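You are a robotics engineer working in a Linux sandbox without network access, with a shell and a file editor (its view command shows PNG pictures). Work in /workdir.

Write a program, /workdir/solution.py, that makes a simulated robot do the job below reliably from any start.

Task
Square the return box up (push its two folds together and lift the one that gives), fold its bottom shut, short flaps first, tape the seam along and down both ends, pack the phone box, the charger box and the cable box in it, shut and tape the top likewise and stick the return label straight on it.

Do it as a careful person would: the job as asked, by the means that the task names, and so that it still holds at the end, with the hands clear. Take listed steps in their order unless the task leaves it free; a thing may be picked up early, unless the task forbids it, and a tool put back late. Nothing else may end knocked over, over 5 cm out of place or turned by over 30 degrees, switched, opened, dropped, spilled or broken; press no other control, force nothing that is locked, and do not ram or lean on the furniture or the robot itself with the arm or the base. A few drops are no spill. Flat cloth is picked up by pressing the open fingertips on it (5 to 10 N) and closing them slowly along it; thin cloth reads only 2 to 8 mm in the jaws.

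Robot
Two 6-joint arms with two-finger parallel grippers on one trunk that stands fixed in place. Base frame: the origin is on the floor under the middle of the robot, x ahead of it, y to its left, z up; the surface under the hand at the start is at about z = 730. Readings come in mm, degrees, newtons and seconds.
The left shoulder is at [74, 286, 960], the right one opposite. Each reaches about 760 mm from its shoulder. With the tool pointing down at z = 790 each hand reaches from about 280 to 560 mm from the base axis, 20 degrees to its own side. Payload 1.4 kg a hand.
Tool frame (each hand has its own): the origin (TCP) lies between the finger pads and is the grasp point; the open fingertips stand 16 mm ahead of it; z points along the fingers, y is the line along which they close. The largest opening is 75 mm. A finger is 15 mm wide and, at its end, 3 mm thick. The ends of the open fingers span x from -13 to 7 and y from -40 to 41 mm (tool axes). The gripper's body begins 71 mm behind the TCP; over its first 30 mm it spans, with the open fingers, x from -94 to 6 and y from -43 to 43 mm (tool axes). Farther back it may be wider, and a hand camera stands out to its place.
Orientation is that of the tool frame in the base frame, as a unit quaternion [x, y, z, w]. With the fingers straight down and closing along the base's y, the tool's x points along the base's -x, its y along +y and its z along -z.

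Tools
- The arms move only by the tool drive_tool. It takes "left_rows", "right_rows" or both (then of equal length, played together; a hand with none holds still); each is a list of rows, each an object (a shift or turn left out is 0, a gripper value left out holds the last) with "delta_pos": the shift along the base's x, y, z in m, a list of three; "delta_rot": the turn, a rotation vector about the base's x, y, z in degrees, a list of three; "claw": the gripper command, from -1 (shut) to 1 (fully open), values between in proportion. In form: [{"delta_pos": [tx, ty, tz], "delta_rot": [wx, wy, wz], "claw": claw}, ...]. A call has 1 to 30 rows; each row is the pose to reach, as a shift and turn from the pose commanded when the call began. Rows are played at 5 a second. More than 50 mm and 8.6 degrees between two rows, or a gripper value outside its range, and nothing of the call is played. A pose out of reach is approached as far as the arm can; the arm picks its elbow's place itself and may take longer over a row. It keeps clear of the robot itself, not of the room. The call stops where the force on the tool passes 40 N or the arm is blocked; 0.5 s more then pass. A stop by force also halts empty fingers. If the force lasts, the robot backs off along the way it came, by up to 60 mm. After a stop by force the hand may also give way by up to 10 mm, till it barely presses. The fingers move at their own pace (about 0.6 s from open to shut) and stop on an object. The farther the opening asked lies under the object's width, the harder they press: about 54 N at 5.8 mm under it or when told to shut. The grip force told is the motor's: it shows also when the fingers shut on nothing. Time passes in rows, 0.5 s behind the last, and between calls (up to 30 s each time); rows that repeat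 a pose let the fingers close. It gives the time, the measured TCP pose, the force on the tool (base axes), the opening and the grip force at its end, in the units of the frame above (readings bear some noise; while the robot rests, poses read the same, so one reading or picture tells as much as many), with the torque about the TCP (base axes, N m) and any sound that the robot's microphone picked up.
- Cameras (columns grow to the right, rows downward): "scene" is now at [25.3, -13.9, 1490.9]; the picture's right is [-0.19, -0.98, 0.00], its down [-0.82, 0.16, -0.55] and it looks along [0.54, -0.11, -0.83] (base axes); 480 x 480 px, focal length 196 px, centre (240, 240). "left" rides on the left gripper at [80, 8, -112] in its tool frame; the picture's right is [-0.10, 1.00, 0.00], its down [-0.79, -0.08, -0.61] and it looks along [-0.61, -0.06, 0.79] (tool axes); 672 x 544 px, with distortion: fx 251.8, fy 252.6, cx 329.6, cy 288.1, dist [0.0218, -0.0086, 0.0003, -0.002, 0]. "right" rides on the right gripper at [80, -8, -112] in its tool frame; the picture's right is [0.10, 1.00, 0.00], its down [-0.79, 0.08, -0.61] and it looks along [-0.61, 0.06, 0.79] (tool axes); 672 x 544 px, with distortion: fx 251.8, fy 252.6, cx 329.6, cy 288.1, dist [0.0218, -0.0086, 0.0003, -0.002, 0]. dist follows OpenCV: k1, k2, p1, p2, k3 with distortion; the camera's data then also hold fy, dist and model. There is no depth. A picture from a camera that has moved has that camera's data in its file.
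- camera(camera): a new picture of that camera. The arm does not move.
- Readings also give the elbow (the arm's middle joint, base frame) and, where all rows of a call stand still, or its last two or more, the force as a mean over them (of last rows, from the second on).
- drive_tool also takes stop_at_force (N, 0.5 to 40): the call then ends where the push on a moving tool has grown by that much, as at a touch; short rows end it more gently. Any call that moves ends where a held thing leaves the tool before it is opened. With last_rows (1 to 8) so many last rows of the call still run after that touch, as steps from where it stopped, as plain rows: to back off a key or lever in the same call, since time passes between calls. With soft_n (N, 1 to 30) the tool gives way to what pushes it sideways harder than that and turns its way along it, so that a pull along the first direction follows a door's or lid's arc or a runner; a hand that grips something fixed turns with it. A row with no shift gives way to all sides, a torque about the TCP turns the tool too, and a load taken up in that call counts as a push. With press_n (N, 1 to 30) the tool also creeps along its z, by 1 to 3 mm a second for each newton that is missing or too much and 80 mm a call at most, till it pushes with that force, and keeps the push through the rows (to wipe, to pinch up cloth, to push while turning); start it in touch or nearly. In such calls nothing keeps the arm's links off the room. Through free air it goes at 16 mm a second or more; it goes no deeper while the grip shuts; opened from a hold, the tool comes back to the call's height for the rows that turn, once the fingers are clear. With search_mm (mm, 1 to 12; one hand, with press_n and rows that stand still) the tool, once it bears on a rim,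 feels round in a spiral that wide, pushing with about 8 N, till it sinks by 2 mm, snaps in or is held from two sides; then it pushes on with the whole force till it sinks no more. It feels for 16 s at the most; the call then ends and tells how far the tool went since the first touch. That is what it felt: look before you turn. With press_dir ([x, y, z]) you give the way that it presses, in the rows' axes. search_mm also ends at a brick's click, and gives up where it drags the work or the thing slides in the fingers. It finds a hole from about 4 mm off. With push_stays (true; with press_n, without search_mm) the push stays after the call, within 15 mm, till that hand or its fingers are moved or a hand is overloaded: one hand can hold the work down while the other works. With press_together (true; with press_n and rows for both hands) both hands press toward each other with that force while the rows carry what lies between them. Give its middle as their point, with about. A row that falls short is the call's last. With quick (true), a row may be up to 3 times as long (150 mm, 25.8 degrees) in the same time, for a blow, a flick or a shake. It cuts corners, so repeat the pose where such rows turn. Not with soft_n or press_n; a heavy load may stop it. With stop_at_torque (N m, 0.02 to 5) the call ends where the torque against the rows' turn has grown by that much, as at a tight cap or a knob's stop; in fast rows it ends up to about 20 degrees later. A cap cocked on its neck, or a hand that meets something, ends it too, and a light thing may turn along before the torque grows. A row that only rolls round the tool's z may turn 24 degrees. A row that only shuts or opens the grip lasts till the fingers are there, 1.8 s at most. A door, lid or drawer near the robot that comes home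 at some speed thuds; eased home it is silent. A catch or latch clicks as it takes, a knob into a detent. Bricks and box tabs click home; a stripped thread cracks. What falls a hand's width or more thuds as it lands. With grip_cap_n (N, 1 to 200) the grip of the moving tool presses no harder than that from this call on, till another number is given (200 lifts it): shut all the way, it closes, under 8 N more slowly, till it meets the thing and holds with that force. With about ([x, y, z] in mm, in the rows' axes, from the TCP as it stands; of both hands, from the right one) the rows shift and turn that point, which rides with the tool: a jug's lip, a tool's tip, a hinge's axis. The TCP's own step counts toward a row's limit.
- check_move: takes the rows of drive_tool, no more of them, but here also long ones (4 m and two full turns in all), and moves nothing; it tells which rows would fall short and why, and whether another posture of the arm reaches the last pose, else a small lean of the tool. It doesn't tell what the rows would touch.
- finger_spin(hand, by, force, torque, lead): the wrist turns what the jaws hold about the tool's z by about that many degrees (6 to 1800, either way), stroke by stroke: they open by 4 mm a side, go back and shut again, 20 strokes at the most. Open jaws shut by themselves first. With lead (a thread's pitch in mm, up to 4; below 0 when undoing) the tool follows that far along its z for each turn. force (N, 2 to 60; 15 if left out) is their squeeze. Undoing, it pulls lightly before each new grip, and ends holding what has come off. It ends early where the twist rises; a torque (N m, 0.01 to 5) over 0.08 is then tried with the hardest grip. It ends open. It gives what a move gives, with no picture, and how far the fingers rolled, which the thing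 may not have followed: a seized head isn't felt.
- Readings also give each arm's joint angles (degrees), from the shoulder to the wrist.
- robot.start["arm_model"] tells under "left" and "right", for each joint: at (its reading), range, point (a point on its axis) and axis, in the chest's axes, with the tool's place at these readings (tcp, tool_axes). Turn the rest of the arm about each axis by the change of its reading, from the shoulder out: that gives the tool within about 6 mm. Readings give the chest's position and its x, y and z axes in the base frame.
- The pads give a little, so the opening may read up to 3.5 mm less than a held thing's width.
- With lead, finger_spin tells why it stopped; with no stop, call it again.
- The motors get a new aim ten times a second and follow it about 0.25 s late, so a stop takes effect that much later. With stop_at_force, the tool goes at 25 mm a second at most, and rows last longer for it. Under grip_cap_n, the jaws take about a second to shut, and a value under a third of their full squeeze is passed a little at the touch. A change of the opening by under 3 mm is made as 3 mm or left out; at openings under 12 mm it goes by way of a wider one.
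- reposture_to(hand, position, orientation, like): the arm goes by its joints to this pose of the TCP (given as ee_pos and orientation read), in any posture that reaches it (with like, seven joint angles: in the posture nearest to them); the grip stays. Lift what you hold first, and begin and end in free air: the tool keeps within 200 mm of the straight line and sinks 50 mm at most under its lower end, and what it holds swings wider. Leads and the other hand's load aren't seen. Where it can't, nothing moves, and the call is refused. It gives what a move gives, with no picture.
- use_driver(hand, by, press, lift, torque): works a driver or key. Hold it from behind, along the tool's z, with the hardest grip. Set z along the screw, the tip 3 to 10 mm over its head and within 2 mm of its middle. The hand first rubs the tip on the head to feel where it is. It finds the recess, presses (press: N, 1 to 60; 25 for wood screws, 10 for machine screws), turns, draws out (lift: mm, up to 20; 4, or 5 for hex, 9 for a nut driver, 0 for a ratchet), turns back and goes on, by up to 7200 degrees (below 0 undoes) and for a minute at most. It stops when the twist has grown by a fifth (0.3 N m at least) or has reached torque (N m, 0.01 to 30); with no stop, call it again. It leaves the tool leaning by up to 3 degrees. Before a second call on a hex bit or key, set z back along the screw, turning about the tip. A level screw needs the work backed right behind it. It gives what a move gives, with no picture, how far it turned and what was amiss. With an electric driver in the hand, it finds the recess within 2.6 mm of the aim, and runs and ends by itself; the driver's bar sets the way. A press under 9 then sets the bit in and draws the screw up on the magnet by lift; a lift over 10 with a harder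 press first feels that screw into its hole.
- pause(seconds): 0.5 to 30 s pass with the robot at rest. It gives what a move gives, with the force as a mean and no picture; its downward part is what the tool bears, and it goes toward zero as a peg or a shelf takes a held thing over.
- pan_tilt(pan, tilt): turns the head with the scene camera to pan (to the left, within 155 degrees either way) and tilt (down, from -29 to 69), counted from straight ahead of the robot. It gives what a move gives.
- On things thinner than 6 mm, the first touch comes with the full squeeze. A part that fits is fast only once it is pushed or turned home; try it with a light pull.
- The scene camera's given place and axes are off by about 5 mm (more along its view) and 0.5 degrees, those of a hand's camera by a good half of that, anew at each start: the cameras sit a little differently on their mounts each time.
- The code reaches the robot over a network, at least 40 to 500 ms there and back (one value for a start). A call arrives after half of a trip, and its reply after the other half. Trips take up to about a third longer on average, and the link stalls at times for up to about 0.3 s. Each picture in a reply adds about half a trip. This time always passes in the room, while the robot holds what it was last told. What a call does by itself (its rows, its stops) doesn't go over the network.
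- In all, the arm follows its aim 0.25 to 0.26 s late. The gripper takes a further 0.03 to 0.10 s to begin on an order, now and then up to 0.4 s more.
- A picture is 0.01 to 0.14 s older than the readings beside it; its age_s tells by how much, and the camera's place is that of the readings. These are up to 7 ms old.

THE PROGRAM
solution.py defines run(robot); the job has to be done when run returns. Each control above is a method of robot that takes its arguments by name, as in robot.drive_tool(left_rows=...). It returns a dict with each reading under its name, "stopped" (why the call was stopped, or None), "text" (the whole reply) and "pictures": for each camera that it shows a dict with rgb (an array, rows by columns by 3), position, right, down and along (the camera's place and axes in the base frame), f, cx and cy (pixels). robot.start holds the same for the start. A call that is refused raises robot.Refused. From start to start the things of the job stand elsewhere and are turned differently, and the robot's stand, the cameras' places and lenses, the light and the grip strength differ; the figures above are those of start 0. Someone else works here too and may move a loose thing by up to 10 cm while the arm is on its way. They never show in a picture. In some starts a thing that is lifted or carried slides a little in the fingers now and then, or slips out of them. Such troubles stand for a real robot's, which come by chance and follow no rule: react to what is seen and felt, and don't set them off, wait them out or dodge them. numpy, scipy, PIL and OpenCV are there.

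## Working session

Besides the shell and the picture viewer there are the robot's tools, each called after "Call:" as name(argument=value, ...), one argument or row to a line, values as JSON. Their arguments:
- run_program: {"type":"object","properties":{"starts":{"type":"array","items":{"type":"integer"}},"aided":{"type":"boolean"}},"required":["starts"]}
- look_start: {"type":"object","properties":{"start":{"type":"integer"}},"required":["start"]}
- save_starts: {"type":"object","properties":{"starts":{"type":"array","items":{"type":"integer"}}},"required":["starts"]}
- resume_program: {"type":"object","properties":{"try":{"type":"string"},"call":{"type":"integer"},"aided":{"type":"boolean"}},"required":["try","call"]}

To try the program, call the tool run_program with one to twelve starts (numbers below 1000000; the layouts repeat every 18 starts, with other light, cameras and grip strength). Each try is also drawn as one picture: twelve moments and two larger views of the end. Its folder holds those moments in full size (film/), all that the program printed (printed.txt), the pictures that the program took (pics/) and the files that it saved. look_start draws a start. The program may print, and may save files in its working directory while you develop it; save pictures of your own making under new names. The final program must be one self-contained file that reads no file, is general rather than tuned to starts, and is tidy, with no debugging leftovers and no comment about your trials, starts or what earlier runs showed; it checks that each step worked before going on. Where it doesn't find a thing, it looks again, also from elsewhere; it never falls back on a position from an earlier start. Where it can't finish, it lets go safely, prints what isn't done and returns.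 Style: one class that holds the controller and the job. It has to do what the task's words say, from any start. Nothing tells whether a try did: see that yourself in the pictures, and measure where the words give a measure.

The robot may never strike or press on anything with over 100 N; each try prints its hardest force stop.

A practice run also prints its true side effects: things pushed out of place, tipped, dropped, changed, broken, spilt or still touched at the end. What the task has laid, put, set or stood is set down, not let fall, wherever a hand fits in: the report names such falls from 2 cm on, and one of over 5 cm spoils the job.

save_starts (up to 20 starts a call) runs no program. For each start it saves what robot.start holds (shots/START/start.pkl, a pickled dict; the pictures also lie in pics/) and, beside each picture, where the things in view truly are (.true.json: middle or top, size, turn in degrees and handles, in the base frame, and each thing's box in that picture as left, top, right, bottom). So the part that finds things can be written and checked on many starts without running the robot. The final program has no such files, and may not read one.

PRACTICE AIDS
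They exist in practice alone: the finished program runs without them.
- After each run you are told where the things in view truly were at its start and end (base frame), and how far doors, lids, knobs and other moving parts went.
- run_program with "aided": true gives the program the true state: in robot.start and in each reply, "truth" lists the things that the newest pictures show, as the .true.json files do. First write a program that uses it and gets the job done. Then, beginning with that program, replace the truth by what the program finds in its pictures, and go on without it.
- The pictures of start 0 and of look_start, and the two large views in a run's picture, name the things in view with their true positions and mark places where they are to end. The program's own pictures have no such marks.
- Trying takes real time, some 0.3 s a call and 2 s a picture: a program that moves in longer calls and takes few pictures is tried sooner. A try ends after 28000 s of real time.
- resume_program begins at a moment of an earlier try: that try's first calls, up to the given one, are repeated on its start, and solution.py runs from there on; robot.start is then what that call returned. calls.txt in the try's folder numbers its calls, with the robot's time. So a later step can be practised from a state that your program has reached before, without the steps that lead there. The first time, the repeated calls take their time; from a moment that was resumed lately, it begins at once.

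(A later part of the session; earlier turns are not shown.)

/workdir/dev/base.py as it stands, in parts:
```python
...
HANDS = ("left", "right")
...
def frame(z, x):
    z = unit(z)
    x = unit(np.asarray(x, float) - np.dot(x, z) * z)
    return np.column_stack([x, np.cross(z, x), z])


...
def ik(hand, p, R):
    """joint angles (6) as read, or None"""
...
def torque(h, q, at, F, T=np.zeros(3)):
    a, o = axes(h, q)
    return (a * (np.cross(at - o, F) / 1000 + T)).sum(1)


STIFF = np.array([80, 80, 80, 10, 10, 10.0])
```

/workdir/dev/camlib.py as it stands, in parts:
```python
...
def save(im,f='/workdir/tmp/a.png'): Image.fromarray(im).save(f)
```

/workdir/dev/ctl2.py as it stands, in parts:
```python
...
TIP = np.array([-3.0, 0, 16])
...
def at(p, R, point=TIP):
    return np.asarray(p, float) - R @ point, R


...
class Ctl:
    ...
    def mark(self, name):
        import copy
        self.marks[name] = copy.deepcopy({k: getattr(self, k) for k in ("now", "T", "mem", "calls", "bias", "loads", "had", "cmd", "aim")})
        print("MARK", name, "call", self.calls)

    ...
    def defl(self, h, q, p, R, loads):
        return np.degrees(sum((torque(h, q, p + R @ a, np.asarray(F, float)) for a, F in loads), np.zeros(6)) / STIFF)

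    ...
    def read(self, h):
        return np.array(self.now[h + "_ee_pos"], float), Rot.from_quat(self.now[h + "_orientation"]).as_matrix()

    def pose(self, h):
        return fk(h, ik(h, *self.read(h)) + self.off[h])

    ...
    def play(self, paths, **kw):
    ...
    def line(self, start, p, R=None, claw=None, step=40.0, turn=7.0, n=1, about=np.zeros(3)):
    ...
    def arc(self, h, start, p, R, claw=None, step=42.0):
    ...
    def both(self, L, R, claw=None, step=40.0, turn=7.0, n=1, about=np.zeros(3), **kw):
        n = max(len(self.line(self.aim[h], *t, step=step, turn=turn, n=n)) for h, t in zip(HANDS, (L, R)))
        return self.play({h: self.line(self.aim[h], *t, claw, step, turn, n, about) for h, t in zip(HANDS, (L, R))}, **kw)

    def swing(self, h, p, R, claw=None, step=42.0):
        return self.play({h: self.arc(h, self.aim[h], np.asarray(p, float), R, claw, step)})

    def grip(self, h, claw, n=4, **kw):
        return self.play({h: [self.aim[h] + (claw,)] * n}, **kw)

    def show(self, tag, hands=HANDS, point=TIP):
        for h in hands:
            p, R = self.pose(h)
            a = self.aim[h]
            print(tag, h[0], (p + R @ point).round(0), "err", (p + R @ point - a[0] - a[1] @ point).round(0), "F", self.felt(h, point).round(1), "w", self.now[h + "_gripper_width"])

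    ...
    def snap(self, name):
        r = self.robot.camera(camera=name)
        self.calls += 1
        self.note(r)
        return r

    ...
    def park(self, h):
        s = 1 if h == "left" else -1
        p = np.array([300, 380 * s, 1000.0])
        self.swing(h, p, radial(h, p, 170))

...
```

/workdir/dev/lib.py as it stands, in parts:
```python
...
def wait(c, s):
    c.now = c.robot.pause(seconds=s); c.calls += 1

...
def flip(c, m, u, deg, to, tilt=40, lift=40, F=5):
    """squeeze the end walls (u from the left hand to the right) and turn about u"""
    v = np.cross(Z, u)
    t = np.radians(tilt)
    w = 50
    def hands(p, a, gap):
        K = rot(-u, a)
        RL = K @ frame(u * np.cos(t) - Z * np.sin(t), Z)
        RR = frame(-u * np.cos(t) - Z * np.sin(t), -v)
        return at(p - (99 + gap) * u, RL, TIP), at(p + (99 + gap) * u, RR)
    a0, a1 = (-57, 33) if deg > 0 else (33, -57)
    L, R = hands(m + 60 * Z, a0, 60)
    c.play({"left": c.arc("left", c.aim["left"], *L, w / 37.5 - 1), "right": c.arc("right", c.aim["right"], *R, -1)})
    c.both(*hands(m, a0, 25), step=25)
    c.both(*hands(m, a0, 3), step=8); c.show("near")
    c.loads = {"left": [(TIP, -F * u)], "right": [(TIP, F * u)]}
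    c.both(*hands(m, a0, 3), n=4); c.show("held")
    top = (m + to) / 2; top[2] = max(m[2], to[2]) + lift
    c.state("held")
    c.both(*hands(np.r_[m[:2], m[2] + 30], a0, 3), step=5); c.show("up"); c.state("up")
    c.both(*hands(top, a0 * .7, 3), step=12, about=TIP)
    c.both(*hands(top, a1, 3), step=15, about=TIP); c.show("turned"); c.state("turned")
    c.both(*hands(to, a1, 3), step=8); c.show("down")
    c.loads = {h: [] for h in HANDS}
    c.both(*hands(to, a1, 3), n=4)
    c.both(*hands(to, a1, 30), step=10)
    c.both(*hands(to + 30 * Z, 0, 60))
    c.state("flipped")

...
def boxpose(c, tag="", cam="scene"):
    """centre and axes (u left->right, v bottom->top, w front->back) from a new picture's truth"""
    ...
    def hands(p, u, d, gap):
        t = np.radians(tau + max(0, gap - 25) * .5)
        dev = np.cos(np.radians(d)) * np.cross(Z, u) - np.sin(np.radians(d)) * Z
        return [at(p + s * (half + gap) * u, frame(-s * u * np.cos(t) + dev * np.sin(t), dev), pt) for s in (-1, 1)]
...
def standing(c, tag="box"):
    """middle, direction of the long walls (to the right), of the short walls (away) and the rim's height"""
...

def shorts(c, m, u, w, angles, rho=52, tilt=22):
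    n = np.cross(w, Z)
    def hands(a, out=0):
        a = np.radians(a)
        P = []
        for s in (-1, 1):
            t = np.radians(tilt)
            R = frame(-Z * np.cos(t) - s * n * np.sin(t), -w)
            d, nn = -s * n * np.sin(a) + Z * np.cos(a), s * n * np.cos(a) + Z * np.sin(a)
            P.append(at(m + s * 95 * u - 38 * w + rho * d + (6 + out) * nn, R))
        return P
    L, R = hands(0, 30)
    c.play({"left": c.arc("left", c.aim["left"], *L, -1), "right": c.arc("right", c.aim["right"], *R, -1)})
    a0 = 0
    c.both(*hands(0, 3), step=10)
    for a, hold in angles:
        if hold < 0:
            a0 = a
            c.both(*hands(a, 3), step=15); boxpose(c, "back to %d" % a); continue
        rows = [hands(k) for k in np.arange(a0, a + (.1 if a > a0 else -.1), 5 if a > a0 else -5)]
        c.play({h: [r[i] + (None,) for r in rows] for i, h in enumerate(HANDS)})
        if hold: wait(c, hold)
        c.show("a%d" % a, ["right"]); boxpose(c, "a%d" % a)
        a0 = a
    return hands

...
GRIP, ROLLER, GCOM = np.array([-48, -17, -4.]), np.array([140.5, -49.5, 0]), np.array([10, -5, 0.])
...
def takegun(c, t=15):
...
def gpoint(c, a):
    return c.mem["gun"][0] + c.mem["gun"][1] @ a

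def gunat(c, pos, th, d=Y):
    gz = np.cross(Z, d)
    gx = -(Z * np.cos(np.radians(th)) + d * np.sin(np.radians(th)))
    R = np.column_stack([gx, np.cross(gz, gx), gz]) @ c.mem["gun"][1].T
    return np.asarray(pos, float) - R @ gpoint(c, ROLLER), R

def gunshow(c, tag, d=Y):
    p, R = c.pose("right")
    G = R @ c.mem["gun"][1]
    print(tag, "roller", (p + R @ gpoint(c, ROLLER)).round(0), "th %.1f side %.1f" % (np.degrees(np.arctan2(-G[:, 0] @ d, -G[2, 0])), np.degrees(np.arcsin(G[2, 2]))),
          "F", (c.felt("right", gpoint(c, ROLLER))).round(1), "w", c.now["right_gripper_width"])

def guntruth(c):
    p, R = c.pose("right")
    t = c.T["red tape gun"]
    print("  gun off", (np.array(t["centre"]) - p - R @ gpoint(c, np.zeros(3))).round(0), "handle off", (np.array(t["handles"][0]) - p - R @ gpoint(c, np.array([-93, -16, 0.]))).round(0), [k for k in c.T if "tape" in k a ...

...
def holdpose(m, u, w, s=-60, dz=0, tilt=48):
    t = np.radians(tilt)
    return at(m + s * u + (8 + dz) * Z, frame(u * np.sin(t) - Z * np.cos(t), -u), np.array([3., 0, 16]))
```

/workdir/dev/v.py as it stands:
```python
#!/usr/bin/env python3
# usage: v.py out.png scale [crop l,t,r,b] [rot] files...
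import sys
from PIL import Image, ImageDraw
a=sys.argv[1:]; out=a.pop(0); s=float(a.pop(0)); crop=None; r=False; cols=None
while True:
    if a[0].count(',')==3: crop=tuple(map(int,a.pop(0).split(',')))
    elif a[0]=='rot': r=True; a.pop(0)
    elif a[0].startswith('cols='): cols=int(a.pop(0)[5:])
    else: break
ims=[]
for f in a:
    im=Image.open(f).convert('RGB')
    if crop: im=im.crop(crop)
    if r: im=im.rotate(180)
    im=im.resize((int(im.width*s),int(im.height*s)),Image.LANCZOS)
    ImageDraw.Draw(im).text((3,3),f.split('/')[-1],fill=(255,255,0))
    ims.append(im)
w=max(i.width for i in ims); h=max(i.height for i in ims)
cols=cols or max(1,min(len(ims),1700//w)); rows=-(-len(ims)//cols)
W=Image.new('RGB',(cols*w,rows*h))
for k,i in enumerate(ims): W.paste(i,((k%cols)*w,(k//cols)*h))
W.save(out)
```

Call:
resume_program(
  try="036_start7",
  call=108,
  aided=true,
)

```text
start 7: the program crashed; ended at 259 s after 26 calls; force stops 0; side effects: none; picture: runs/037_start7/film.png
truly, at the start (base frame, mm): return box middle [505.0, -211.0, 732.0], turned -106.0 degrees; phone box middle [645.0, 193.0, 745.0], turned 156.0 degrees; return box inside top [467.0, -199.0, 803.0], turned -106.0 degrees; charger box middle [359.0, 53.0, 747.0], turned -37.0 degrees; cable box middle [525.0, 16.0, 743.0], turned -146.0 degrees; return label middle [647.0, 22.0, 805.0], turned -92.0 degrees; return box front bottom flap middle [427.0, -188.0, 732.0], turned to 0.0 degrees (shut 90.0, open 0.0); return box left bottom flap middle [438.0, -165.0, 738.0], turned to 0.0 degrees (shut 90.0, open 0.0); return box back bottom flap middle [388.0, -322.0, 741.0], turned to 0.0 degrees (shut 90.0, open 0.0); return box left wall middle [512.0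, -187.0, 738.0], turned to 2.0 degrees (shut 90.0, open 0.0); return box back wall middle [466.0, -345.0, 741.0], turned to 178.0 degrees (shut 90.0, open 0.0); return box left top flap middle [587.0, -209.0, 738.0], turned to 0.0 degrees (shut 90.0, open 0.0); return box front top flap middle [583.0, -234.0, 732.0], turned to 0.0 degrees (shut 90.0, open 0.0); return box back top flap middle [544.0, -368.0, 741.0], turned to 0.0 degrees (shut 90.0, open 0.0); label feeder middle [673.0, 21.0, 767.0], turned -92.0 degrees
truly, at the end (base frame, mm): return box middle [384.0, -152.0, 846.0], turned -170.0 degrees; phone box middle [645.0, 193.0, 745.0], turned 156.0 degrees; return box inside top [397.0, -223.0, 886.0], turned -170.0 degrees; charger box middle [302.0, 298.0, 747.0], turned 0.0 degrees; cable box middle [503.0, 304.0, 743.0], turned 89.0 degrees; return label middle [647.0, 22.0, 805.0], turned -92.0 degrees; return box front bottom flap middle [384.0, -153.0, 928.0], turned to 1.3 degrees (shut 90.0, open 0.0); return box left bottom flap middle [455.0, -211.0, 898.0], turned to 73.7 degrees (shut 90.0, open 0.0); return box right bottom flap middle [332.0, -236.0, 900.0], turned to 70.6 degrees (shut 90.0, open 0.0); return box back bottom flap middle [404.0, -294.0, 928.0], turned to 1.4 degrees (shut 90.0, open 0.0); return box left wall middle [489.0, -206.0, 846.0], turned to 87.5 degrees (shut 90.0, open 0.0); return box right wall middle [299.0, -241.0, 846.0], turned to 87.5 degrees (shut 90.0, open 0.0); return box back wall middle [404.0, -295.0, 846.0], turned to 92.5 degrees (shut 90.0, open 0.0); return box front top flap middle [384.0, -152.0, 765.0], turned to -0.2 degrees (shut 90.0, open 0.0); return box left top flap middle [489.0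, -206.0, 769.0], turned to 0.0 degrees (shut 90.0, open 0.0); return box right top flap middle [299.0, -241.0, 769.0], turned to 0.1 degrees (shut 90.0, open 0.0)
truly, parts that move: return box front bottom flap turns from 90 (shut) to 0 (open) degrees: 0 at the start, -3.9 to 8.6 on the way, 1.3 at the end; return box left bottom flap turns from 90 (shut) to 0 (open) degrees: 0 at the start, 0 to 130.9 on the way, 73.7 at the end; return box back bottom flap turns from 90 (shut) to 0 (open) degrees: 0 at the start, -3.9 to 9.8 on the way, 1.4 at the end; return box left wall turns from 90 (shut) to 0 (open) degrees: 2 at the start, 2 to 90.1 on the way, 87.5 at the end; return box back wall turns from 90 (shut) to 0 (open) degrees: 178 at the start, 89.9 to 178 on the way, 92.5 at the end; return box left top flap turns from 90 (shut) to 0 (open) degrees: 0 at the start, 0 to 0 on the way, 0 at the end; return box front top flap turns from 90 (shut) to 0 (open) degrees: 0 at the start, -5.8 to 0.8 on the way, -0.2 at the end; return box back top flap turns from 90 (shut) to 0 (open) degrees: 0 at the start, 0 to 10.9 on the way, 10.9 at the end
box #119 [390. -38. 846.] u az -87 el -0 v [ 0.  0. -1.] walls 87 93 87 bot lrfb 74 71 -1 -2 top 0 0 ? ?
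{'name': 'red tape gun', 'centre': [398.0, -475.0, 759.0], 'size': [307.0, 125.0, 58.0], 'yaw': 49.0, 'tilt': 0, 'foot_top_z': [730.0, 788.0], 'handles': [[350.0, -557.0, 759.0]]}
box #125 [ 420. -168.  846.] u az -87 el 0 v [-0. -0. -1.] walls 87 93 87 bot lrfb 74 71 -1 -2 top 0 0 ? ?
MARK moved call 125
longs l [ 371. -170.  935.] err [-30. -12.  36.] F [-6.7  7.9  8.9] w 0.0
longs r [ 508. -188.  949.] err [ 69. -10.  49.] F [ 6.8 -2.2  4.8] w 0.0
longs #130 [ 435. -177.  846.] u az -96 el -0 v [-0.01  0.   -1.  ] walls 90 90 90 bot lrfb 74 71 8 10 top 0 0 -6 ?
box #134 [ 394. -223.  846.] u az -170 el -0 v [ 0.  0. -1.] walls 88 92 88 bot lrfb 74 71 1 1 top 0 0 0 ?
Traceback (most recent call last):
  File "solution.py", line 326, in run
    go(c, robot)
    ~~^^^^^^^^^^
  File "solution.py", line 709, in go
    c.go("left", *holdpose(m, u, w, dz=70), 1)
    ~~~~^^^^^^^^^^^^^^^^^^^^^^^^^^^^^^^^^^^^^^
  File "solution.py", line 272, in go
    return self.play({h: self.line(self.aim[h], p, R, claw, step, turn, n, about)}, **kw)
           ~~~~~~~~~^^^^^^^^^^^^^^^^^^^^^^^^^^^^^^^^^^^^^^^^^^^^^^^^^^^^^^^^^^^^^^^^^^^^^
  File "solution.py", line 200, in play
    raise RuntimeError("out of reach %s %s %s" % (h, p, q))
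RuntimeError: out of reach left [ 417.24 -151.48  985.38] None
```

```bash
cd /workdir/dev; python3 - <<'E'
s=open('lib.py').read()
s=s.replace('''def shorts(c, m, u, w, angles, rho=52, tilt=22):''','''def shorts(c, m, u, w, angles, rho=52, tilt=(45, 15), first=0):''')
s=s.replace('''            t = np.radians(tilt)
            R = frame(-Z * np.cos(t) - s * n * np.sin(t), -w)
            d, nn = -s''','''            t = np.radians(tilt[s > 0])
            R = frame(-Z * np.cos(t) - s * n * np.sin(t), -w)
            d, nn = -s''')
s=s.replace('''    L, R = hands(0, 30)
    c.play({"left": c.arc("left", c.aim["left"], *L, -1), "right": c.arc("right", c.aim["right"], *R, -1)})
    a0 = 0
    c.both(*hands(0, 3), step=10)''','''    L, R = hands(0, 30)
    c.play({"left": c.arc("left", c.aim["left"], *L, -1), "right": c.arc("right", c.aim["right"], *R, -1)})
    a0 = first
    c.both(*hands(first, 3), step=10)''')
open('lib.py','w').write(s)
E
cat > e20.py <<'E'

START, RESUME = 7, ("037_start7", "moved")

def go(c, robot):
    m, u, w = standing(c)
    shorts(c, m, u, w, [(145, 10), (50, -1), (145, 30), (50, -1)], tilt=(32, 15), first=30)
    wait(c, 20); boxpose(c, "later")
    c.both((c.aim["left"][0] + 40 * Z, c.aim["left"][1]), (c.aim["right"][0] + 40 * Z, c.aim["right"][1]))
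    c.park("left"); c.park("right")
    boxpose(c, "free")
    c.mark("shorts")
E
./mk e20.py
```

```text
calls 9 OK
```

Call:
resume_program(
  try="037_start7",
  call=125,
  aided=true,
)

```text
start 7: the program ran to its end; ended at 328 s after 19 calls; force stops 0; side effects: none; picture: runs/038_start7/film.png
truly, at the start (base frame, mm): return box middle [505.0, -211.0, 732.0], turned -106.0 degrees; phone box middle [645.0, 193.0, 745.0], turned 156.0 degrees; return box inside top [467.0, -199.0, 803.0], turned -106.0 degrees; charger box middle [359.0, 53.0, 747.0], turned -37.0 degrees; cable box middle [525.0, 16.0, 743.0], turned -146.0 degrees; return label middle [647.0, 22.0, 805.0], turned -92.0 degrees; return box front bottom flap middle [427.0, -188.0, 732.0], turned to 0.0 degrees (shut 90.0, open 0.0); return box left bottom flap middle [438.0, -165.0, 738.0], turned to 0.0 degrees (shut 90.0, open 0.0); return box back bottom flap middle [388.0, -322.0, 741.0], turned to 0.0 degrees (shut 90.0, open 0.0); return box left wall middle [512.0, -187.0, 738.0], turned to 2.0 degrees (shut 90.0, open 0.0); return box back wall middle [466.0, -345.0, 741.0], turned to 178.0 degrees (shut 90.0, open 0.0); return box left top flap middle [587.0, -209.0, 738.0], turned to 0.0 degrees (shut 90.0, open 0.0); return box front top flap middle [583.0, -234.0, 732.0], turned to 0.0 degrees (shut 90.0, open 0.0); return box back top flap middle [544.0, -368.0, 741.0], turned to 0.0 degrees (shut 90.0, open 0.0); label feeder middle [673.0, 21.0, 767.0], turned -92.0 degrees
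truly, at the end (base frame, mm): return box middle [345.0, -165.0, 846.0], turned -87.0 degrees; phone box middle [645.0, 193.0, 745.0], turned 156.0 degrees; return box inside top [417.0, -161.0, 886.0], turned -87.0 degrees; charger box middle [302.0, 298.0, 747.0], turned 0.0 degrees; cable box middle [503.0, 304.0, 743.0], turned 89.0 degrees; return label middle [647.0, 22.0, 805.0], turned -92.0 degrees; return box right bottom flap middle [422.0, -226.0, 895.0], turned to 79.3 degrees (shut 90.0, open 0.0); return box right wall middle [422.0, -261.0, 846.0], turned to 87.2 degrees (shut 90.0, open 0.0); return box front bottom flap middle [345.0, -165.0, 928.0], turned to -1.3 degrees (shut 90.0, open 0.0); red tape gun middle [398.0, -475.0, 759.0], turned 49.0 degrees; return box right top flap middle [422.0, -261.0, 769.0], turned to 0.1 degrees (shut 90.0, open 0.0); return box back bottom flap middle [490.0, -164.0, 928.0], turned to -1.5 degrees (shut 90.0, open 0.0); return box left bottom flap middle [413.0, -103.0, 896.0], turned to 77.6 degrees (shut 90.0, open 0.0); return box front top flap middle [346.0, -165.0, 765.0], turned to 0.9 degrees (shut 90.0, open 0.0); return box back wall middle [489.0, -164.0, 846.0], turned to 92.8 degrees (shut 90.0, open 0.0); return box left wall middle [413.0, -68.0, 846.0], turned to 87.2 degrees (shut 90.0, open 0.0)
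truly, parts that move: return box front bottom flap turns from 90 (shut) to 0 (open) degrees: 0 at the start, -1.4 to 0 on the way, -1.3 at the end; return box left bottom flap turns from 90 (shut) to 0 (open) degrees: 0 at the start, 0 to 130 on the way, 77.6 at the end; return box back bottom flap turns from 90 (shut) to 0 (open) degrees: 0 at the start, -1.6 to 0 on the way, -1.5 at the end; return box left wall turns from 90 (shut) to 0 (open) degrees: 2 at the start, 2 to 87.2 on the way, 87.2 at the end; return box back wall turns from 90 (shut) to 0 (open) degrees: 178 at the start, 92.8 to 178 on the way, 92.8 at the end; return box left top flap turns from 90 (shut) to 0 (open) degrees: 0 at the start, 0 to 0 on the way, 0 at the end; return box front top flap turns from 90 (shut) to 0 (open) degrees: 0 at the start, 0 to 0.9 on the way, 0.9 at the end; return box back top flap turns from 90 (shut) to 0 (open) degrees: 0 at the start, 0 to 1 on the way, 0.9 at the end
box #126 [ 420. -168.  846.] u az -87 el 0 v [-0. -0. -1.] walls 87 93 87 bot lrfb 74 71 -1 -2 top 0 0 ? ?
a145 r [ 390. -222.  856.] err [1. 7. 7.] F [-0.1  0.6  2.8] w 0.0
a145 #131 [ 420. -168.  846.] u az -87 el -0 v [-0.  0. -1.] walls 87 93 87 bot lrfb 130 130 -1 -2 top 0 0 1 ?
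back to 50 #133 [ 418. -166.  846.] u az -88 el -0 v [-0.  0. -1.] walls 87 93 87 bot lrfb 78 78 -1 -2 top 0 0 1 ?
a145 r [ 390. -222.  857.] err [2. 7. 8.] F [-0.1  0.6  3. ] w 0.0
a145 #136 [ 418. -166.  846.] u az -88 el -0 v [-0.  0. -1.] walls 87 93 87 bot lrfb 130 132 -1 -2 top 0 0 1 ?
back to 50 #138 [ 417. -164.  846.] u az -88 el -0 v [-0.  0. -1.] walls 87 93 87 bot lrfb 78 79 -1 -2 top 0 0 1 ?
later #140 [ 417. -164.  846.] u az -88 el -0 v [-0.  0. -1.] walls 87 93 87 bot lrfb 78 79 -1 -2 top 0 0 1 ?
free #144 [ 417. -164.  846.] u az -88 el -0 v [ 0.  0. -1.] walls 87 93 87 bot lrfb 78 79 -1 -2 top ? 0 1 ?
MARK shorts call 144
```

```bash
cd /workdir/dev; cat > e21.py <<'E'

START, RESUME = 7, ("038_start7", "shorts")

def go(c, robot):
    m, u, w = standing(c)
    rho = 55
    def hands(a, out=0):
        a = np.radians(a)
        P = []
        for h, s, k in (("left", -1, -1), ("right", 1, 1)):
            R = frame(-Z + 1.1 * u + 0.2 * w, -u) if h == "left" else frame(-Z - 0.8 * u + 0.3 * w, u)
            d, nn = -k * w * np.sin(a) + Z * np.cos(a), k * w * np.cos(a) + Z * np.sin(a)
            P.append(at(m + 4 * Z + k * 72 * w + 6 * s * u + rho * d + (6 + out) * nn, R))
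        return P
    L, R = hands(0, 25)
    c.play({"left": c.arc("left", c.aim["left"], L[0] + 45 * Z, L[1], -1), "right": c.arc("right", c.aim["right"], R[0] + 45 * Z, R[1], -1)})
    c.both(L, R)
    c.both(*hands(0, 3), step=10)
    for a, F in ((5, 2), (10, 4), (15, 6), (20, 8), (20, 11), (20, 14)):
        c.loads = {"left": [(TIP, -F * w)], "right": [(TIP, F * w)]}
        c.both(*hands(a), n=5); c.show("F%d" % F); boxpose(c)
        if c.T["front bottom flap"]["now"] > 25 or c.T["back bottom flap"]["now"] > 25: break
    c.snap("left"); c.snap("right")
    for a in (35, 50, 70, 88):
        nn = lambda k: k * w * np.cos(np.radians(a)) + Z * np.sin(np.radians(a))
        c.loads = {"left": [(TIP, 5 * nn(-1))], "right": [(TIP, 5 * nn(1))]}
        c.both(*hands(a), n=5); c.show("a%d" % a); boxpose(c)
        if c.T["front bottom flap"]["now"] < 20: return
    wait(c, 5)
    c.loads = {h: [] for h in HANDS}
    L, R = hands(88)
    c.both((L[0] + 70 * Z - 20 * u, L[1]), (R[0] + 70 * Z + 20 * u, R[1]), step=20)
    boxpose(c, "free")
    c.mark("longs")
E
./mk e21.py
```

```text
calls 10 OK
```

Call:
resume_program(
  try="038_start7",
  call=144,
  aided=true,
)

```text
start 7: the program ran to its end; ended at 351 s after 20 calls; force stops 0; side effects: wc carton front bottom is still touched; wc carton back bottom is still touched; picture: runs/039_start7/film.png
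truly, at the start (base frame, mm): return box middle [505.0, -211.0, 732.0], turned -106.0 degrees; phone box middle [645.0, 193.0, 745.0], turned 156.0 degrees; return box inside top [467.0, -199.0, 803.0], turned -106.0 degrees; charger box middle [359.0, 53.0, 747.0], turned -37.0 degrees; cable box middle [525.0, 16.0, 743.0], turned -146.0 degrees; return label middle [647.0, 22.0, 805.0], turned -92.0 degrees; return box front bottom flap middle [427.0, -188.0, 732.0], turned to 0.0 degrees (shut 90.0, open 0.0); return box left bottom flap middle [438.0, -165.0, 738.0], turned to 0.0 degrees (shut 90.0, open 0.0); return box back bottom flap middle [388.0, -322.0, 741.0], turned to 0.0 degrees (shut 90.0, open 0.0); return box left wall middle [512.0, -187.0, 738.0], turned to 2.0 degrees (shut 90.0, open 0.0); return box back wall middle [466.0, -345.0, 741.0], turned to 178.0 degrees (shut 90.0, open 0.0); return box left top flap middle [587.0, -209.0, 738.0], turned to 0.0 degrees (shut 90.0, open 0.0); return box front top flap middle [583.0, -234.0, 732.0], turned to 0.0 degrees (shut 90.0, open 0.0); return box back top flap middle [544.0, -368.0, 741.0], turned to 0.0 degrees (shut 90.0, open 0.0); label feeder middle [673.0, 21.0, 767.0], turned -92.0 degrees
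truly, at the end (base frame, mm): return box middle [346.0, -157.0, 846.0], turned -97.0 degrees; phone box middle [645.0, 193.0, 745.0], turned 156.0 degrees; return box inside top [417.0, -167.0, 886.0], turned -97.0 degrees; charger box middle [302.0, 298.0, 747.0], turned 0.0 degrees; return label middle [647.0, 22.0, 805.0], turned -92.0 degrees; return box front bottom flap middle [356.0, -159.0, 926.0], turned to 16.9 degrees (shut 90.0, open 0.0); return box back bottom flap middle [477.0, -175.0, 926.0], turned to 18.3 degrees (shut 90.0, open 0.0); return box left bottom flap middle [425.0, -106.0, 894.0], turned to 80.0 degrees (shut 90.0, open 0.0); return box right bottom flap middle [409.0, -228.0, 894.0], turned to 80.7 degrees (shut 90.0, open 0.0); return box back wall middle [488.0, -176.0, 846.0], turned to 90.2 degrees (shut 90.0, open 0.0); return box left wall middle [430.0, -71.0, 846.0], turned to 89.8 degrees (shut 90.0, open 0.0); return box right wall middle [405.0, -263.0, 846.0], turned to 89.8 degrees (shut 90.0, open 0.0); return box front top flap middle [345.0, -157.0, 765.0], turned to -0.9 degrees (shut 90.0, open 0.0); return box back top flap middle [487.0, -176.0, 765.0], turned to 1.7 degrees (shut 90.0, open 0.0); return box left top flap middle [430.0, -71.0, 769.0], turned to 0.0 degrees (shut 90.0, open 0.0); return box right top flap middle [404.0, -263.0, 769.0], turned to 0.1 degrees (shut 90.0, open 0.0)
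truly, parts that move: return box front bottom flap turns from 90 (shut) to 0 (open) degrees: 0 at the start, -1.4 to 16.9 on the way, 16.9 at the end; return box left bottom flap turns from 90 (shut) to 0 (open) degrees: 0 at the start, 0 to 130 on the way, 80 at the end; return box back bottom flap turns from 90 (shut) to 0 (open) degrees: 0 at the start, -1.5 to 18.3 on the way, 18.3 at the end; return box left wall turns from 90 (shut) to 0 (open) degrees: 2 at the start, 2 to 90.5 on the way, 89.8 at the end; return box back wall turns from 90 (shut) to 0 (open) degrees: 178 at the start, 89.5 to 178 on the way, 90.2 at the end; return box left top flap turns from 90 (shut) to 0 (open) degrees: 0 at the start, 0 to 0 on the way, 0 at the end; return box front top flap turns from 90 (shut) to 0 (open) degrees: 0 at the start, -0.9 to 0.9 on the way, -0.9 at the end; return box back top flap turns from 90 (shut) to 0 (open) degrees: 0 at the start, 0 to 1.7 on the way, 1.7 at the end
box #145 [ 417. -164.  846.] u az -88 el -0 v [ 0.  0. -1.] walls 87 93 87 bot lrfb 78 79 -1 -2 top ? 0 1 ?
F2 l [ 345. -157.  948.] err [1. 2. 1.] F [-1.1  0.4  0.3] w 0.0
F2 r [ 492. -170.  948.] err [1. 0. 1.] F [ 1.6 -0.2  0.2] w 0.0
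 #150 [ 413. -164.  846.] u az -91 el -0 v [-0.  0. -1.] walls 90 90 90 bot lrfb 78 79 4 6 top 0 0 1 1
F4 l [ 350. -155.  948.] err [2. 3. 1.] F [-3.3  0.8  0.5] w 0.0
F4 r [ 485. -171.  948.] err [-1. -0.  0.] F [ 3.1 -0.3  0.5] w 0.0
 #152 [ 415. -164.  846.] u az -93 el -0 v [-0.  0. -1.] walls 90 90 90 bot lrfb 78 79 7 11 top 0 0 1 1
F6 l [ 357. -153.  947.] err [3. 5. 1.] F [-5.1  1.6  0.7] w 0.0
F6 r [ 480. -171.  947.] err [-2. -1.  1.] F [ 4.9 -0.4  0.8] w 0.0
 #154 [ 416. -165.  846.] u az -94 el 0 v [ 0.  0. -1.] walls 90 90 90 bot lrfb 78 79 11 15 top 0 0 0 1
F8 l [ 360. -152.  947.] err [1. 7. 1.] F [-7.8  2.5  1.4] w 0.0
F8 r [ 477. -173.  948.] err [ 0. -3.  2.] F [ 6.8 -1.   1.4] w 0.0
 #156 [ 416. -166.  846.] u az -96 el 0 v [ 0. -0. -1.] walls 90 90 90 bot lrfb 78 79 14 16 top 0 0 0 1
F11 l [ 362. -151.  947.] err [4. 7. 1.] F [-10.8   2.7   1.3] w 0.0
F11 r [ 476. -173.  947.] err [-1. -3.  1.] F [ 9.7 -1.   1.1] w 0.0
 #158 [ 417. -166.  846.] u az -96 el 0 v [-0. -0. -1.] walls 90 90 90 bot lrfb 79 80 15 16 top 0 0 0 1
F14 l [ 364. -151.  947.] err [6. 8. 1.] F [-13.6   2.6   1.2] w 0.0
F14 r [ 473. -174.  946.] err [-4. -4.  1.] F [12.2 -1.4  1.5] w 0.0
 #160 [ 417. -166.  847.] u az -97 el 0 v [ 0. -0. -1.] walls 90 90 90 bot lrfb 79 80 16 17 top 0 0 0 1
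a35 l [ 361. -153.  944.] err [-11.   6.   4.] F [-5.8  3.6  5.8] w 0.0
a35 r [ 475. -176.  946.] err [12. -5.  6.] F [ 4.3 -1.3  4.2] w 0.0
 #164 [ 417. -167.  846.] u az -98 el 0 v [-0.  0. -1.] walls 90 90 90 bot lrfb 80 81 17 18 top 0 0 -1 2
```

```bash
cd /workdir/dev; cat >> lib.py <<'E'

def pinchturn(c, m, u, w, k, upto=72, beta=25, rho=54, F=3):
    """the left hand pinches a long flap (k: -1 near, 1 far) at its left end and turns it in"""
    def hand(a, back=0):
        a, b = np.radians([a, beta])
        d = -k * w * np.sin(a) + Z * np.cos(a)
        R = frame(u * np.cos(b) - d * np.sin(b), -d)
        return m + 4 * Z + k * 72 * w - 86 * u + rho * d - back * R[:, 2], R
    h = "left"
    c.swing(h, *hand(0, 55), 0.2)
    c.go(h, *hand(0), step=20)
    c.grip(h, -1, 5, grip_cap_n=40)
    c.loads[h] = [(np.zeros(3), F * Z)]
    for a0, a1 in ((0, 30), (30, upto + 8)):
        c.play({h: [hand(a) + (None,) for a in np.linspace(a0, a1, 9)[1:]]}); c.show("a%d" % a1, [h]); boxpose(c)
    wait(c, 3)
    c.loads[h] = []
    c.play({h: [hand(a) + (None,) for a in np.linspace(upto + 8, 42, 6)[1:]]})
    c.grip(h, -0.5, 2)
    c.go(h, *hand(42, 55))

def holdshorts(c, m, u, w, dz):
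    R = frame(-Z + 0.27 * w, -w)
    return at(m + 26 * w + dz * Z, R)
E
cat > e22.py <<'E'

START, RESUME = 7, ("038_start7", "shorts")

def go(c, robot):
    m, u, w = standing(c)
    c.swing("right", *holdshorts(c, m, u, w, 95), 1)
    c.go("right", *holdshorts(c, m, u, w, -8), step=20); boxpose(c, "held")
    pinchturn(c, m, u, w, -1)
    c.go("right", *holdshorts(c, m, u, w, 95), step=25)
    c.park("right")
    m, u, w = standing(c)
    pinchturn(c, m, u, w, 1)
    m, u, w = standing(c)
    c.mark("creased")
    c.swing("left", *holdpose(m, u, w, dz=75), 1)
    c.go("left", *holdpose(m, u, w, dz=35), step=10)
    c.loads["left"] = [(TIP, 10 * Z)]
    P = c.line(c.aim["left"], *holdpose(m, u, w), n=8)
    c.play({"left": [p[:2] + (1 - i / 7,) for i, p in enumerate(P)]}); c.show("hold", ["left"])
    m, u, w = standing(c)
    c.snap("left")
    takegun(c)
    c.swing("right", *gunat(c, m + 150 * u + 60 * Z, -30, -u))
    gunshow(c, "ready", -u); boxpose(c); guntruth(c); c.snap("left")
    c.mark("ready")
E
./mk e22.py
```

```text
calls 28 OK
```

Call:
resume_program(
  try="038_start7",
  call=144,
  aided=true,
)

```text
start 7: the program ran to its end; ended at 403 s after 42 calls; force stops 0; side effects: wc carton back bottom is still touched; wc carton front bottom is still touched; wc gun is still touched; picture: runs/040_start7/film.png
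truly, at the start (base frame, mm): return box middle [505.0, -211.0, 732.0], turned -106.0 degrees; phone box middle [645.0, 193.0, 745.0], turned 156.0 degrees; return box inside top [467.0, -199.0, 803.0], turned -106.0 degrees; charger box middle [359.0, 53.0, 747.0], turned -37.0 degrees; cable box middle [525.0, 16.0, 743.0], turned -146.0 degrees; return label middle [647.0, 22.0, 805.0], turned -92.0 degrees; return box front bottom flap middle [427.0, -188.0, 732.0], turned to 0.0 degrees (shut 90.0, open 0.0); return box left bottom flap middle [438.0, -165.0, 738.0], turned to 0.0 degrees (shut 90.0, open 0.0); return box back bottom flap middle [388.0, -322.0, 741.0], turned to 0.0 degrees (shut 90.0, open 0.0); return box left wall middle [512.0, -187.0, 738.0], turned to 2.0 degrees (shut 90.0, open 0.0); return box back wall middle [466.0, -345.0, 741.0], turned to 178.0 degrees (shut 90.0, open 0.0); return box left top flap middle [587.0, -209.0, 738.0], turned to 0.0 degrees (shut 90.0, open 0.0); return box front top flap middle [583.0, -234.0, 732.0], turned to 0.0 degrees (shut 90.0, open 0.0); return box back top flap middle [544.0, -368.0, 741.0], turned to 0.0 degrees (shut 90.0, open 0.0); label feeder middle [673.0, 21.0, 767.0], turned -92.0 degrees
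truly, at the end (base frame, mm): return box middle [342.0, -168.0, 846.0], turned -88.0 degrees; return box inside top [413.0, -165.0, 886.0], turned -88.0 degrees; charger box middle [302.0, 298.0, 747.0], turned 0.0 degrees; cable box middle [503.0, 304.0, 743.0], turned 89.0 degrees; return box left bottom flap middle [411.0, -104.0, 888.0], turned to 90.0 degrees (shut 90.0, open 0.0); return box left wall middle [410.0, -68.0, 846.0], turned to 89.9 degrees (shut 90.0, open 0.0); red tape gun middle [420.0, -430.0, 1049.0], turned 90.0 degrees; return box front bottom flap middle [377.0, -166.0, 892.0], turned to 90.3 degrees (shut 90.0, open 0.0); return box back bottom flap middle [450.0, -163.0, 892.0], turned to 89.9 degrees (shut 90.0, open 0.0); return box back wall middle [485.0, -162.0, 846.0], turned to 90.1 degrees (shut 90.0, open 0.0); return box left top flap middle [410.0, -68.0, 769.0], turned to 0.0 degrees (shut 90.0, open 0.0); return box front top flap middle [343.0, -168.0, 765.0], turned to 1.4 degrees (shut 90.0, open 0.0); return box back top flap middle [485.0, -162.0, 765.0], turned to 0.7 degrees (shut 90.0, open 0.0); box leaflet middle [776.0, -274.0, 863.0], turned -89.0 degrees
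truly, parts that move: return box front bottom flap turns from 90 (shut) to 0 (open) degrees: 0 at the start, -1.3 to 90.3 on the way, 90.3 at the end; return box left bottom flap turns from 90 (shut) to 0 (open) degrees: 0 at the start, 0 to 94.3 on the way, 90 at the end; return box back bottom flap turns from 90 (shut) to 0 (open) degrees: 0 at the start, -2 to 89.9 on the way, 89.9 at the end; return box left wall turns from 90 (shut) to 0 (open) degrees: 2 at the start, 2 to 91 on the way, 89.9 at the end; return box back wall turns from 90 (shut) to 0 (open) degrees: 178 at the start, 89 to 178 on the way, 90.1 at the end; return box left top flap turns from 90 (shut) to 0 (open) degrees: 0 at the start, 0 to 0 on the way, 0 at the end; return box front top flap turns from 90 (shut) to 0 (open) degrees: 0 at the start, 0 to 2.8 on the way, 1.4 at the end; return box back top flap turns from 90 (shut) to 0 (open) degrees: 0 at the start, 0 to 2.1 on the way, 0.7 at the end
box #145 [ 417. -164.  846.] u az -88 el -0 v [ 0.  0. -1.] walls 87 93 87 bot lrfb 78 79 -1 -2 top ? 0 1 ?
held #148 [ 418. -164.  846.] u az -89 el 0 v [-0. -0. -1.] walls 87 93 87 bot lrfb 93 94 -1 -2 top 0 ? 1 2
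a30 l [367. -95. 935.] err [ 0. -1. -0.] F [ 0.7 -1.3  1.5] w 2.7
 #153 [ 419. -167.  846.] u az -87 el -0 v [-0. -0. -1.] walls 90 90 90 bot lrfb 94 94 27 -2 top 0 0 1 2
a80 l [391. -97. 905.] err [-0. -2.  4.] F [-3.4  3.9 -4.9] w 2.7
 #155 [ 420. -168.  847.] u az -87 el -0 v [-0.  0. -1.] walls 91 89 91 bot lrfb 94 94 78 -2 top 0 ? 0 2
box #162 [ 420. -167.  846.] u az -87 el -0 v [-0.  0. -1.] walls 89 91 89 bot lrfb 87 85 42 -2 top 0 ? 0 1
a30 l [467. -93. 936.] err [4. 1. 0.] F [0.4 0.  3.1] w 2.7
 #167 [ 418. -165.  848.] u az -87 el 1 v [ 0.   -0.01 -1.  ] walls 89 91 89 bot lrfb 87 85 42 29 top 0 0 2 1
a80 l [443. -94. 902.] err [4. 2. 1.] F [ 1.3 -0.2  3.1] w 2.7
 #169 [ 415. -163.  848.] u az -87 el 1 v [ 0.   -0.02 -1.  ] walls ? 89 91 bot lrfb 89 89 42 79 top 0 0 3 1
box #174 [ 413. -165.  846.] u az -87 el -0 v [-0.  0. -1.] walls 90 90 90 bot lrfb 86 86 42 43 top 0 ? 2 1
MARK creased call 174
hold l [ 413. -109.  904.] err [1. 0. 3.] F [ 0.   0.8 10.4] w 36.9
box #178 [ 414. -165.  846.] u az -88 el -0 v [ 0.  0. -1.] walls 90 90 90 bot lrfb 90 90 90 90 top 0 ? 1 1
ready roller [ 423. -318.  952.] th -29.5 side -0.8 F [ 1.3  2.3 -5.1] w 21.9
 #185 [ 414. -165.  846.] u az -88 el -0 v [ 0.  0. -1.] walls 90 90 ? bot lrfb 90 90 90 90 top 0 ? 1 1
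  gun off [-6. -0. -1.] handle off [-6. -0.  0.] []
MARK ready call 186
```

```bash
cd /workdir/runs/040_start7; ls pics | grep png | tr '\n' ' '; ../../dev/v.py ../../tmp/a.png 1.0 rot pics/186_left.png;  ../../dev/v.py ../../tmp/b.png 2.4 140,110,420,330 pics/185_scene.png; python3 -c "
from PIL import Image
a=Image.open('../../tmp/a.png');b=Image.open('../../tmp/b.png');c=Image.new('RGB',(1344,544));c.paste(a,(0,0));c.paste(b,(672,0));c.save('../../tmp/a.png')"
```

```text
189_scene.png 190_scene.png 193_scene.png 198_scene.png 200_scene.png 207_scene.png 212_scene.png 214_scene.png 219_scene.png 223_scene.png 224_left.png 230_scene.png 231_left.png Traceback (most recent call last):
  File "/workdir/runs/040_start7/../../dev/v.py", line 13, in <module>
    im=Image.open(f).convert('RGB')
       ~~~~~~~~~~^^^
    fp = builtins.open(filename, "rb")
FileNotFoundError: [Errno 2] No such file or directory: 'pics/186_left.png'
Traceback (most recent call last):
  File "/workdir/runs/040_start7/../../dev/v.py", line 13, in <module>
    im=Image.open(f).convert('RGB')
       ~~~~~~~~~~^^^
FileNotFoundError: [Errno 2] No such file or directory: 'pics/185_scene.png'
```

View /workdir/tmp/a.png

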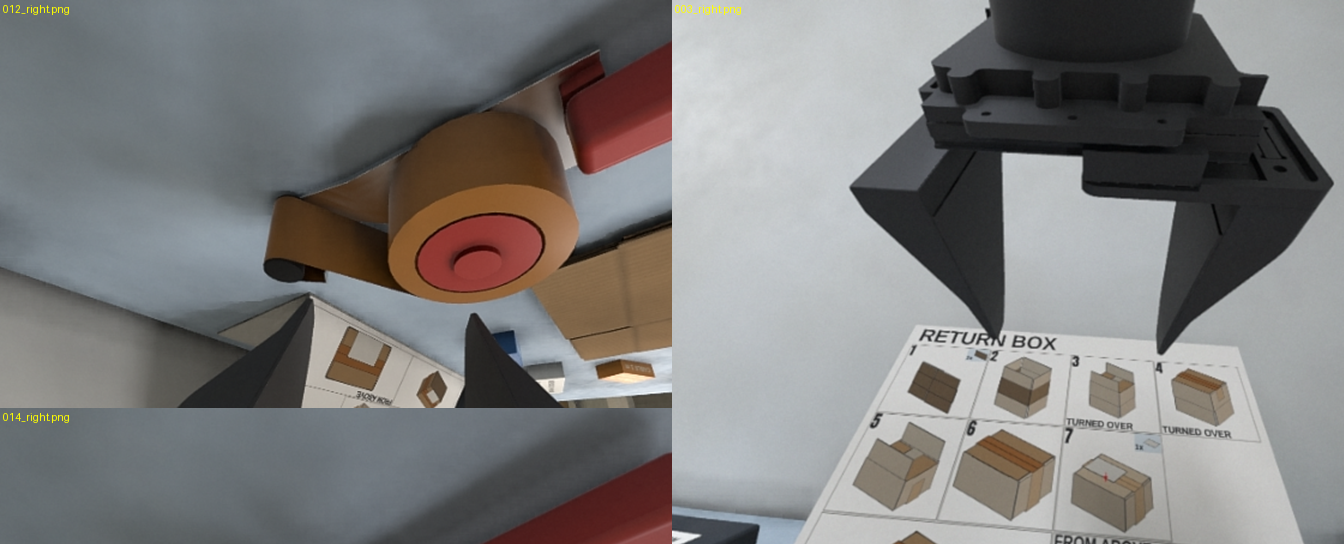

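```bash
cd /workdir/dev; cat > lv.py <<'E'
#!/usr/bin/env python3
# lv.py [run] spec...   spec: cam:index[,index..][:crop l,t,r,b][:scale]
import sys,glob
from PIL import Image, ImageDraw
a=sys.argv[1:]
d=sorted(glob.glob('/workdir/runs/*'))[-1]
if ':' not in a[0]: d=glob.glob('/workdir/runs/'+a.pop(0)+'*')[0]
ims=[]
for s in a:
    s=s.split(':'); F=[f for f in sorted(glob.glob(d+'/pics/*_'+s[0]+'.png'))]
    idx=range(len(F)) if s[1]=='all' else [int(i) for i in s[1].split(',')]
    for i in idx:
        im=Image.open(F[i]).convert('RGB')
        if s[0]!='scene': im=im.rotate(180)
        if len(s)>2 and s[2]: im=im.crop(tuple(map(int,s[2].split(','))))
        elif s[0]=='scene': im=im.crop((170,120,410,330))
        k=float(s[3]) if len(s)>3 else (2 if s[0]=='scene' else .75)
        im=im.resize((int(im.width*k),int(im.height*k)),Image.LANCZOS)
        ImageDraw.Draw(im).text((3,3),F[i].split('/')[-1],fill=(255,255,0)); ims.append(im)
x=y=h=W=0;P=[]
for im in ims:
    if x+im.width>1530: x=0;y+=h;h=0
    P.append((x,y)); x+=im.width; h=max(h,im.height); W=max(W,x)
o=Image.new('RGB',(W,y+h))
for im,p in zip(ims,P): o.paste(im,p)
o.save('/workdir/tmp/a.png'); print(d,o.size)
E
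chmod +x lv.py; ./lv.py left:-1 scene:-1; tail -3 ../runs/040_start7/calls.txt | cut -c1-150
```

```text
/workdir/runs/040_start7 (984, 420)
184 402.4 s drive_tool
185 402.7 s camera
186 403.1 s camera
```

View /workdir/tmp/a.png

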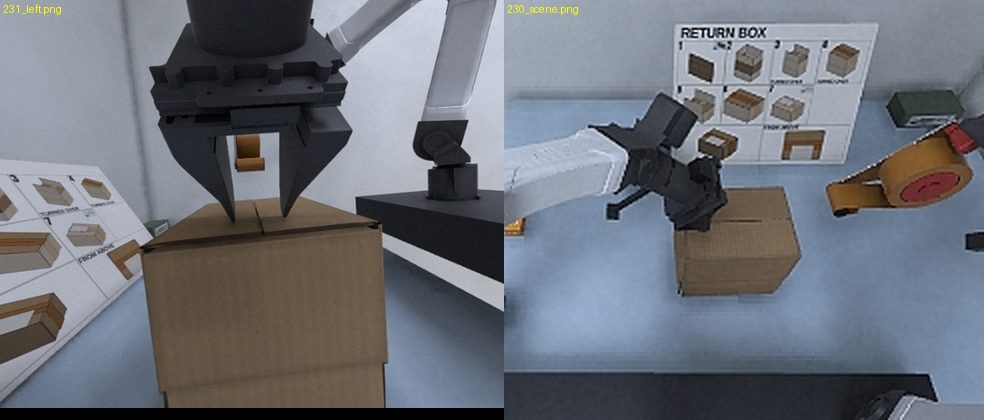

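```bash
cd /workdir/dev; cat >> lib.py <<'E'

def roll(c, m, u, a, z, th, F=(0, 0), **kw):
    """roller to a along the travel and z over the top, with the force F on it (along the travel, up)"""
    d = -u
    top = m + 6 * Z
    c.loads["right"] = [(gpoint(c, GCOM), -5.0 * Z), (gpoint(c, ROLLER), F[0] * d + F[1] * Z)]
    kw.setdefault("step", 10)
    return c.go("right", *gunat(c, top + a * d + z * Z, th, d), about=gpoint(c, ROLLER), **kw)

def rshow(c, m, u, tag):
    p, R = c.pose("right")
    G = R @ c.mem["gun"][1]
    r = p + R @ gpoint(c, ROLLER) - m - 6 * Z
    W = ik("right", *c.read("right")) - ik("right", *c.cmd["right"]) - c.defl("right", ik("right", p, R), p, R, [(gpoint(c, GCOM), -5.0 * Z)])
    q = ik("right", p, R)
    J = np.array([torque("right", q, p + R @ gpoint(c, ROLLER), e) for e in (-u, Z, np.cross(u, Z))]).T
    k = 1 / np.array([.5, .7, .7, .07, .07, .07])
    F = np.linalg.lstsq(J * k[:, None], np.radians(W) * STIFF * k, rcond=None)[0]
    print(tag, "a %.0f z %.0f side %.0f th %.0f" % (-r @ u, r[2], r @ np.cross(u, Z), np.degrees(np.arctan2(G[:, 0] @ u, -G[2, 0]))), "F", F.round(1), "w", c.now["right_gripper_width"])
E
cat > e23.py <<'E'

START, RESUME = 7, ("040_start7", "ready")

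def go(c, robot):
    m, u, w = standing(c)
    c.loads["left"] = [(TIP, 14 * Z)]; c.grip("left", None, 2)
    roll(c, m, u, -135, -55, -35, step=25); rshow(c, m, u, "near")
    roll(c, m, u, -114, -55, -35, step=5); rshow(c, m, u, "touch")
    roll(c, m, u, -112, -55, -35, (-4, 0), n=6); rshow(c, m, u, "press"); boxpose(c)
    roll(c, m, u, -112, -30, -35, (-4, 0)); rshow(c, m, u, "up")
    roll(c, m, u, -112, -4, -35, (-4, 0)); rshow(c, m, u, "up"); boxpose(c)
    roll(c, m, u, -107, 9, -30, (-3, 3), n=3); rshow(c, m, u, "corner")
    roll(c, m, u, -95, 13, -20, (0, 5), n=3); rshow(c, m, u, "corner")
    roll(c, m, u, -50, 13, -5, (0, 5)); rshow(c, m, u, "top"); boxpose(c)
    roll(c, m, u, 0, 13, 5, (0, 5)); rshow(c, m, u, "top"); boxpose(c)
    c.snap("left"); guntruth(c)
    c.mark("half")
E
./mk e23.py
```

```text
calls 10 OK
```

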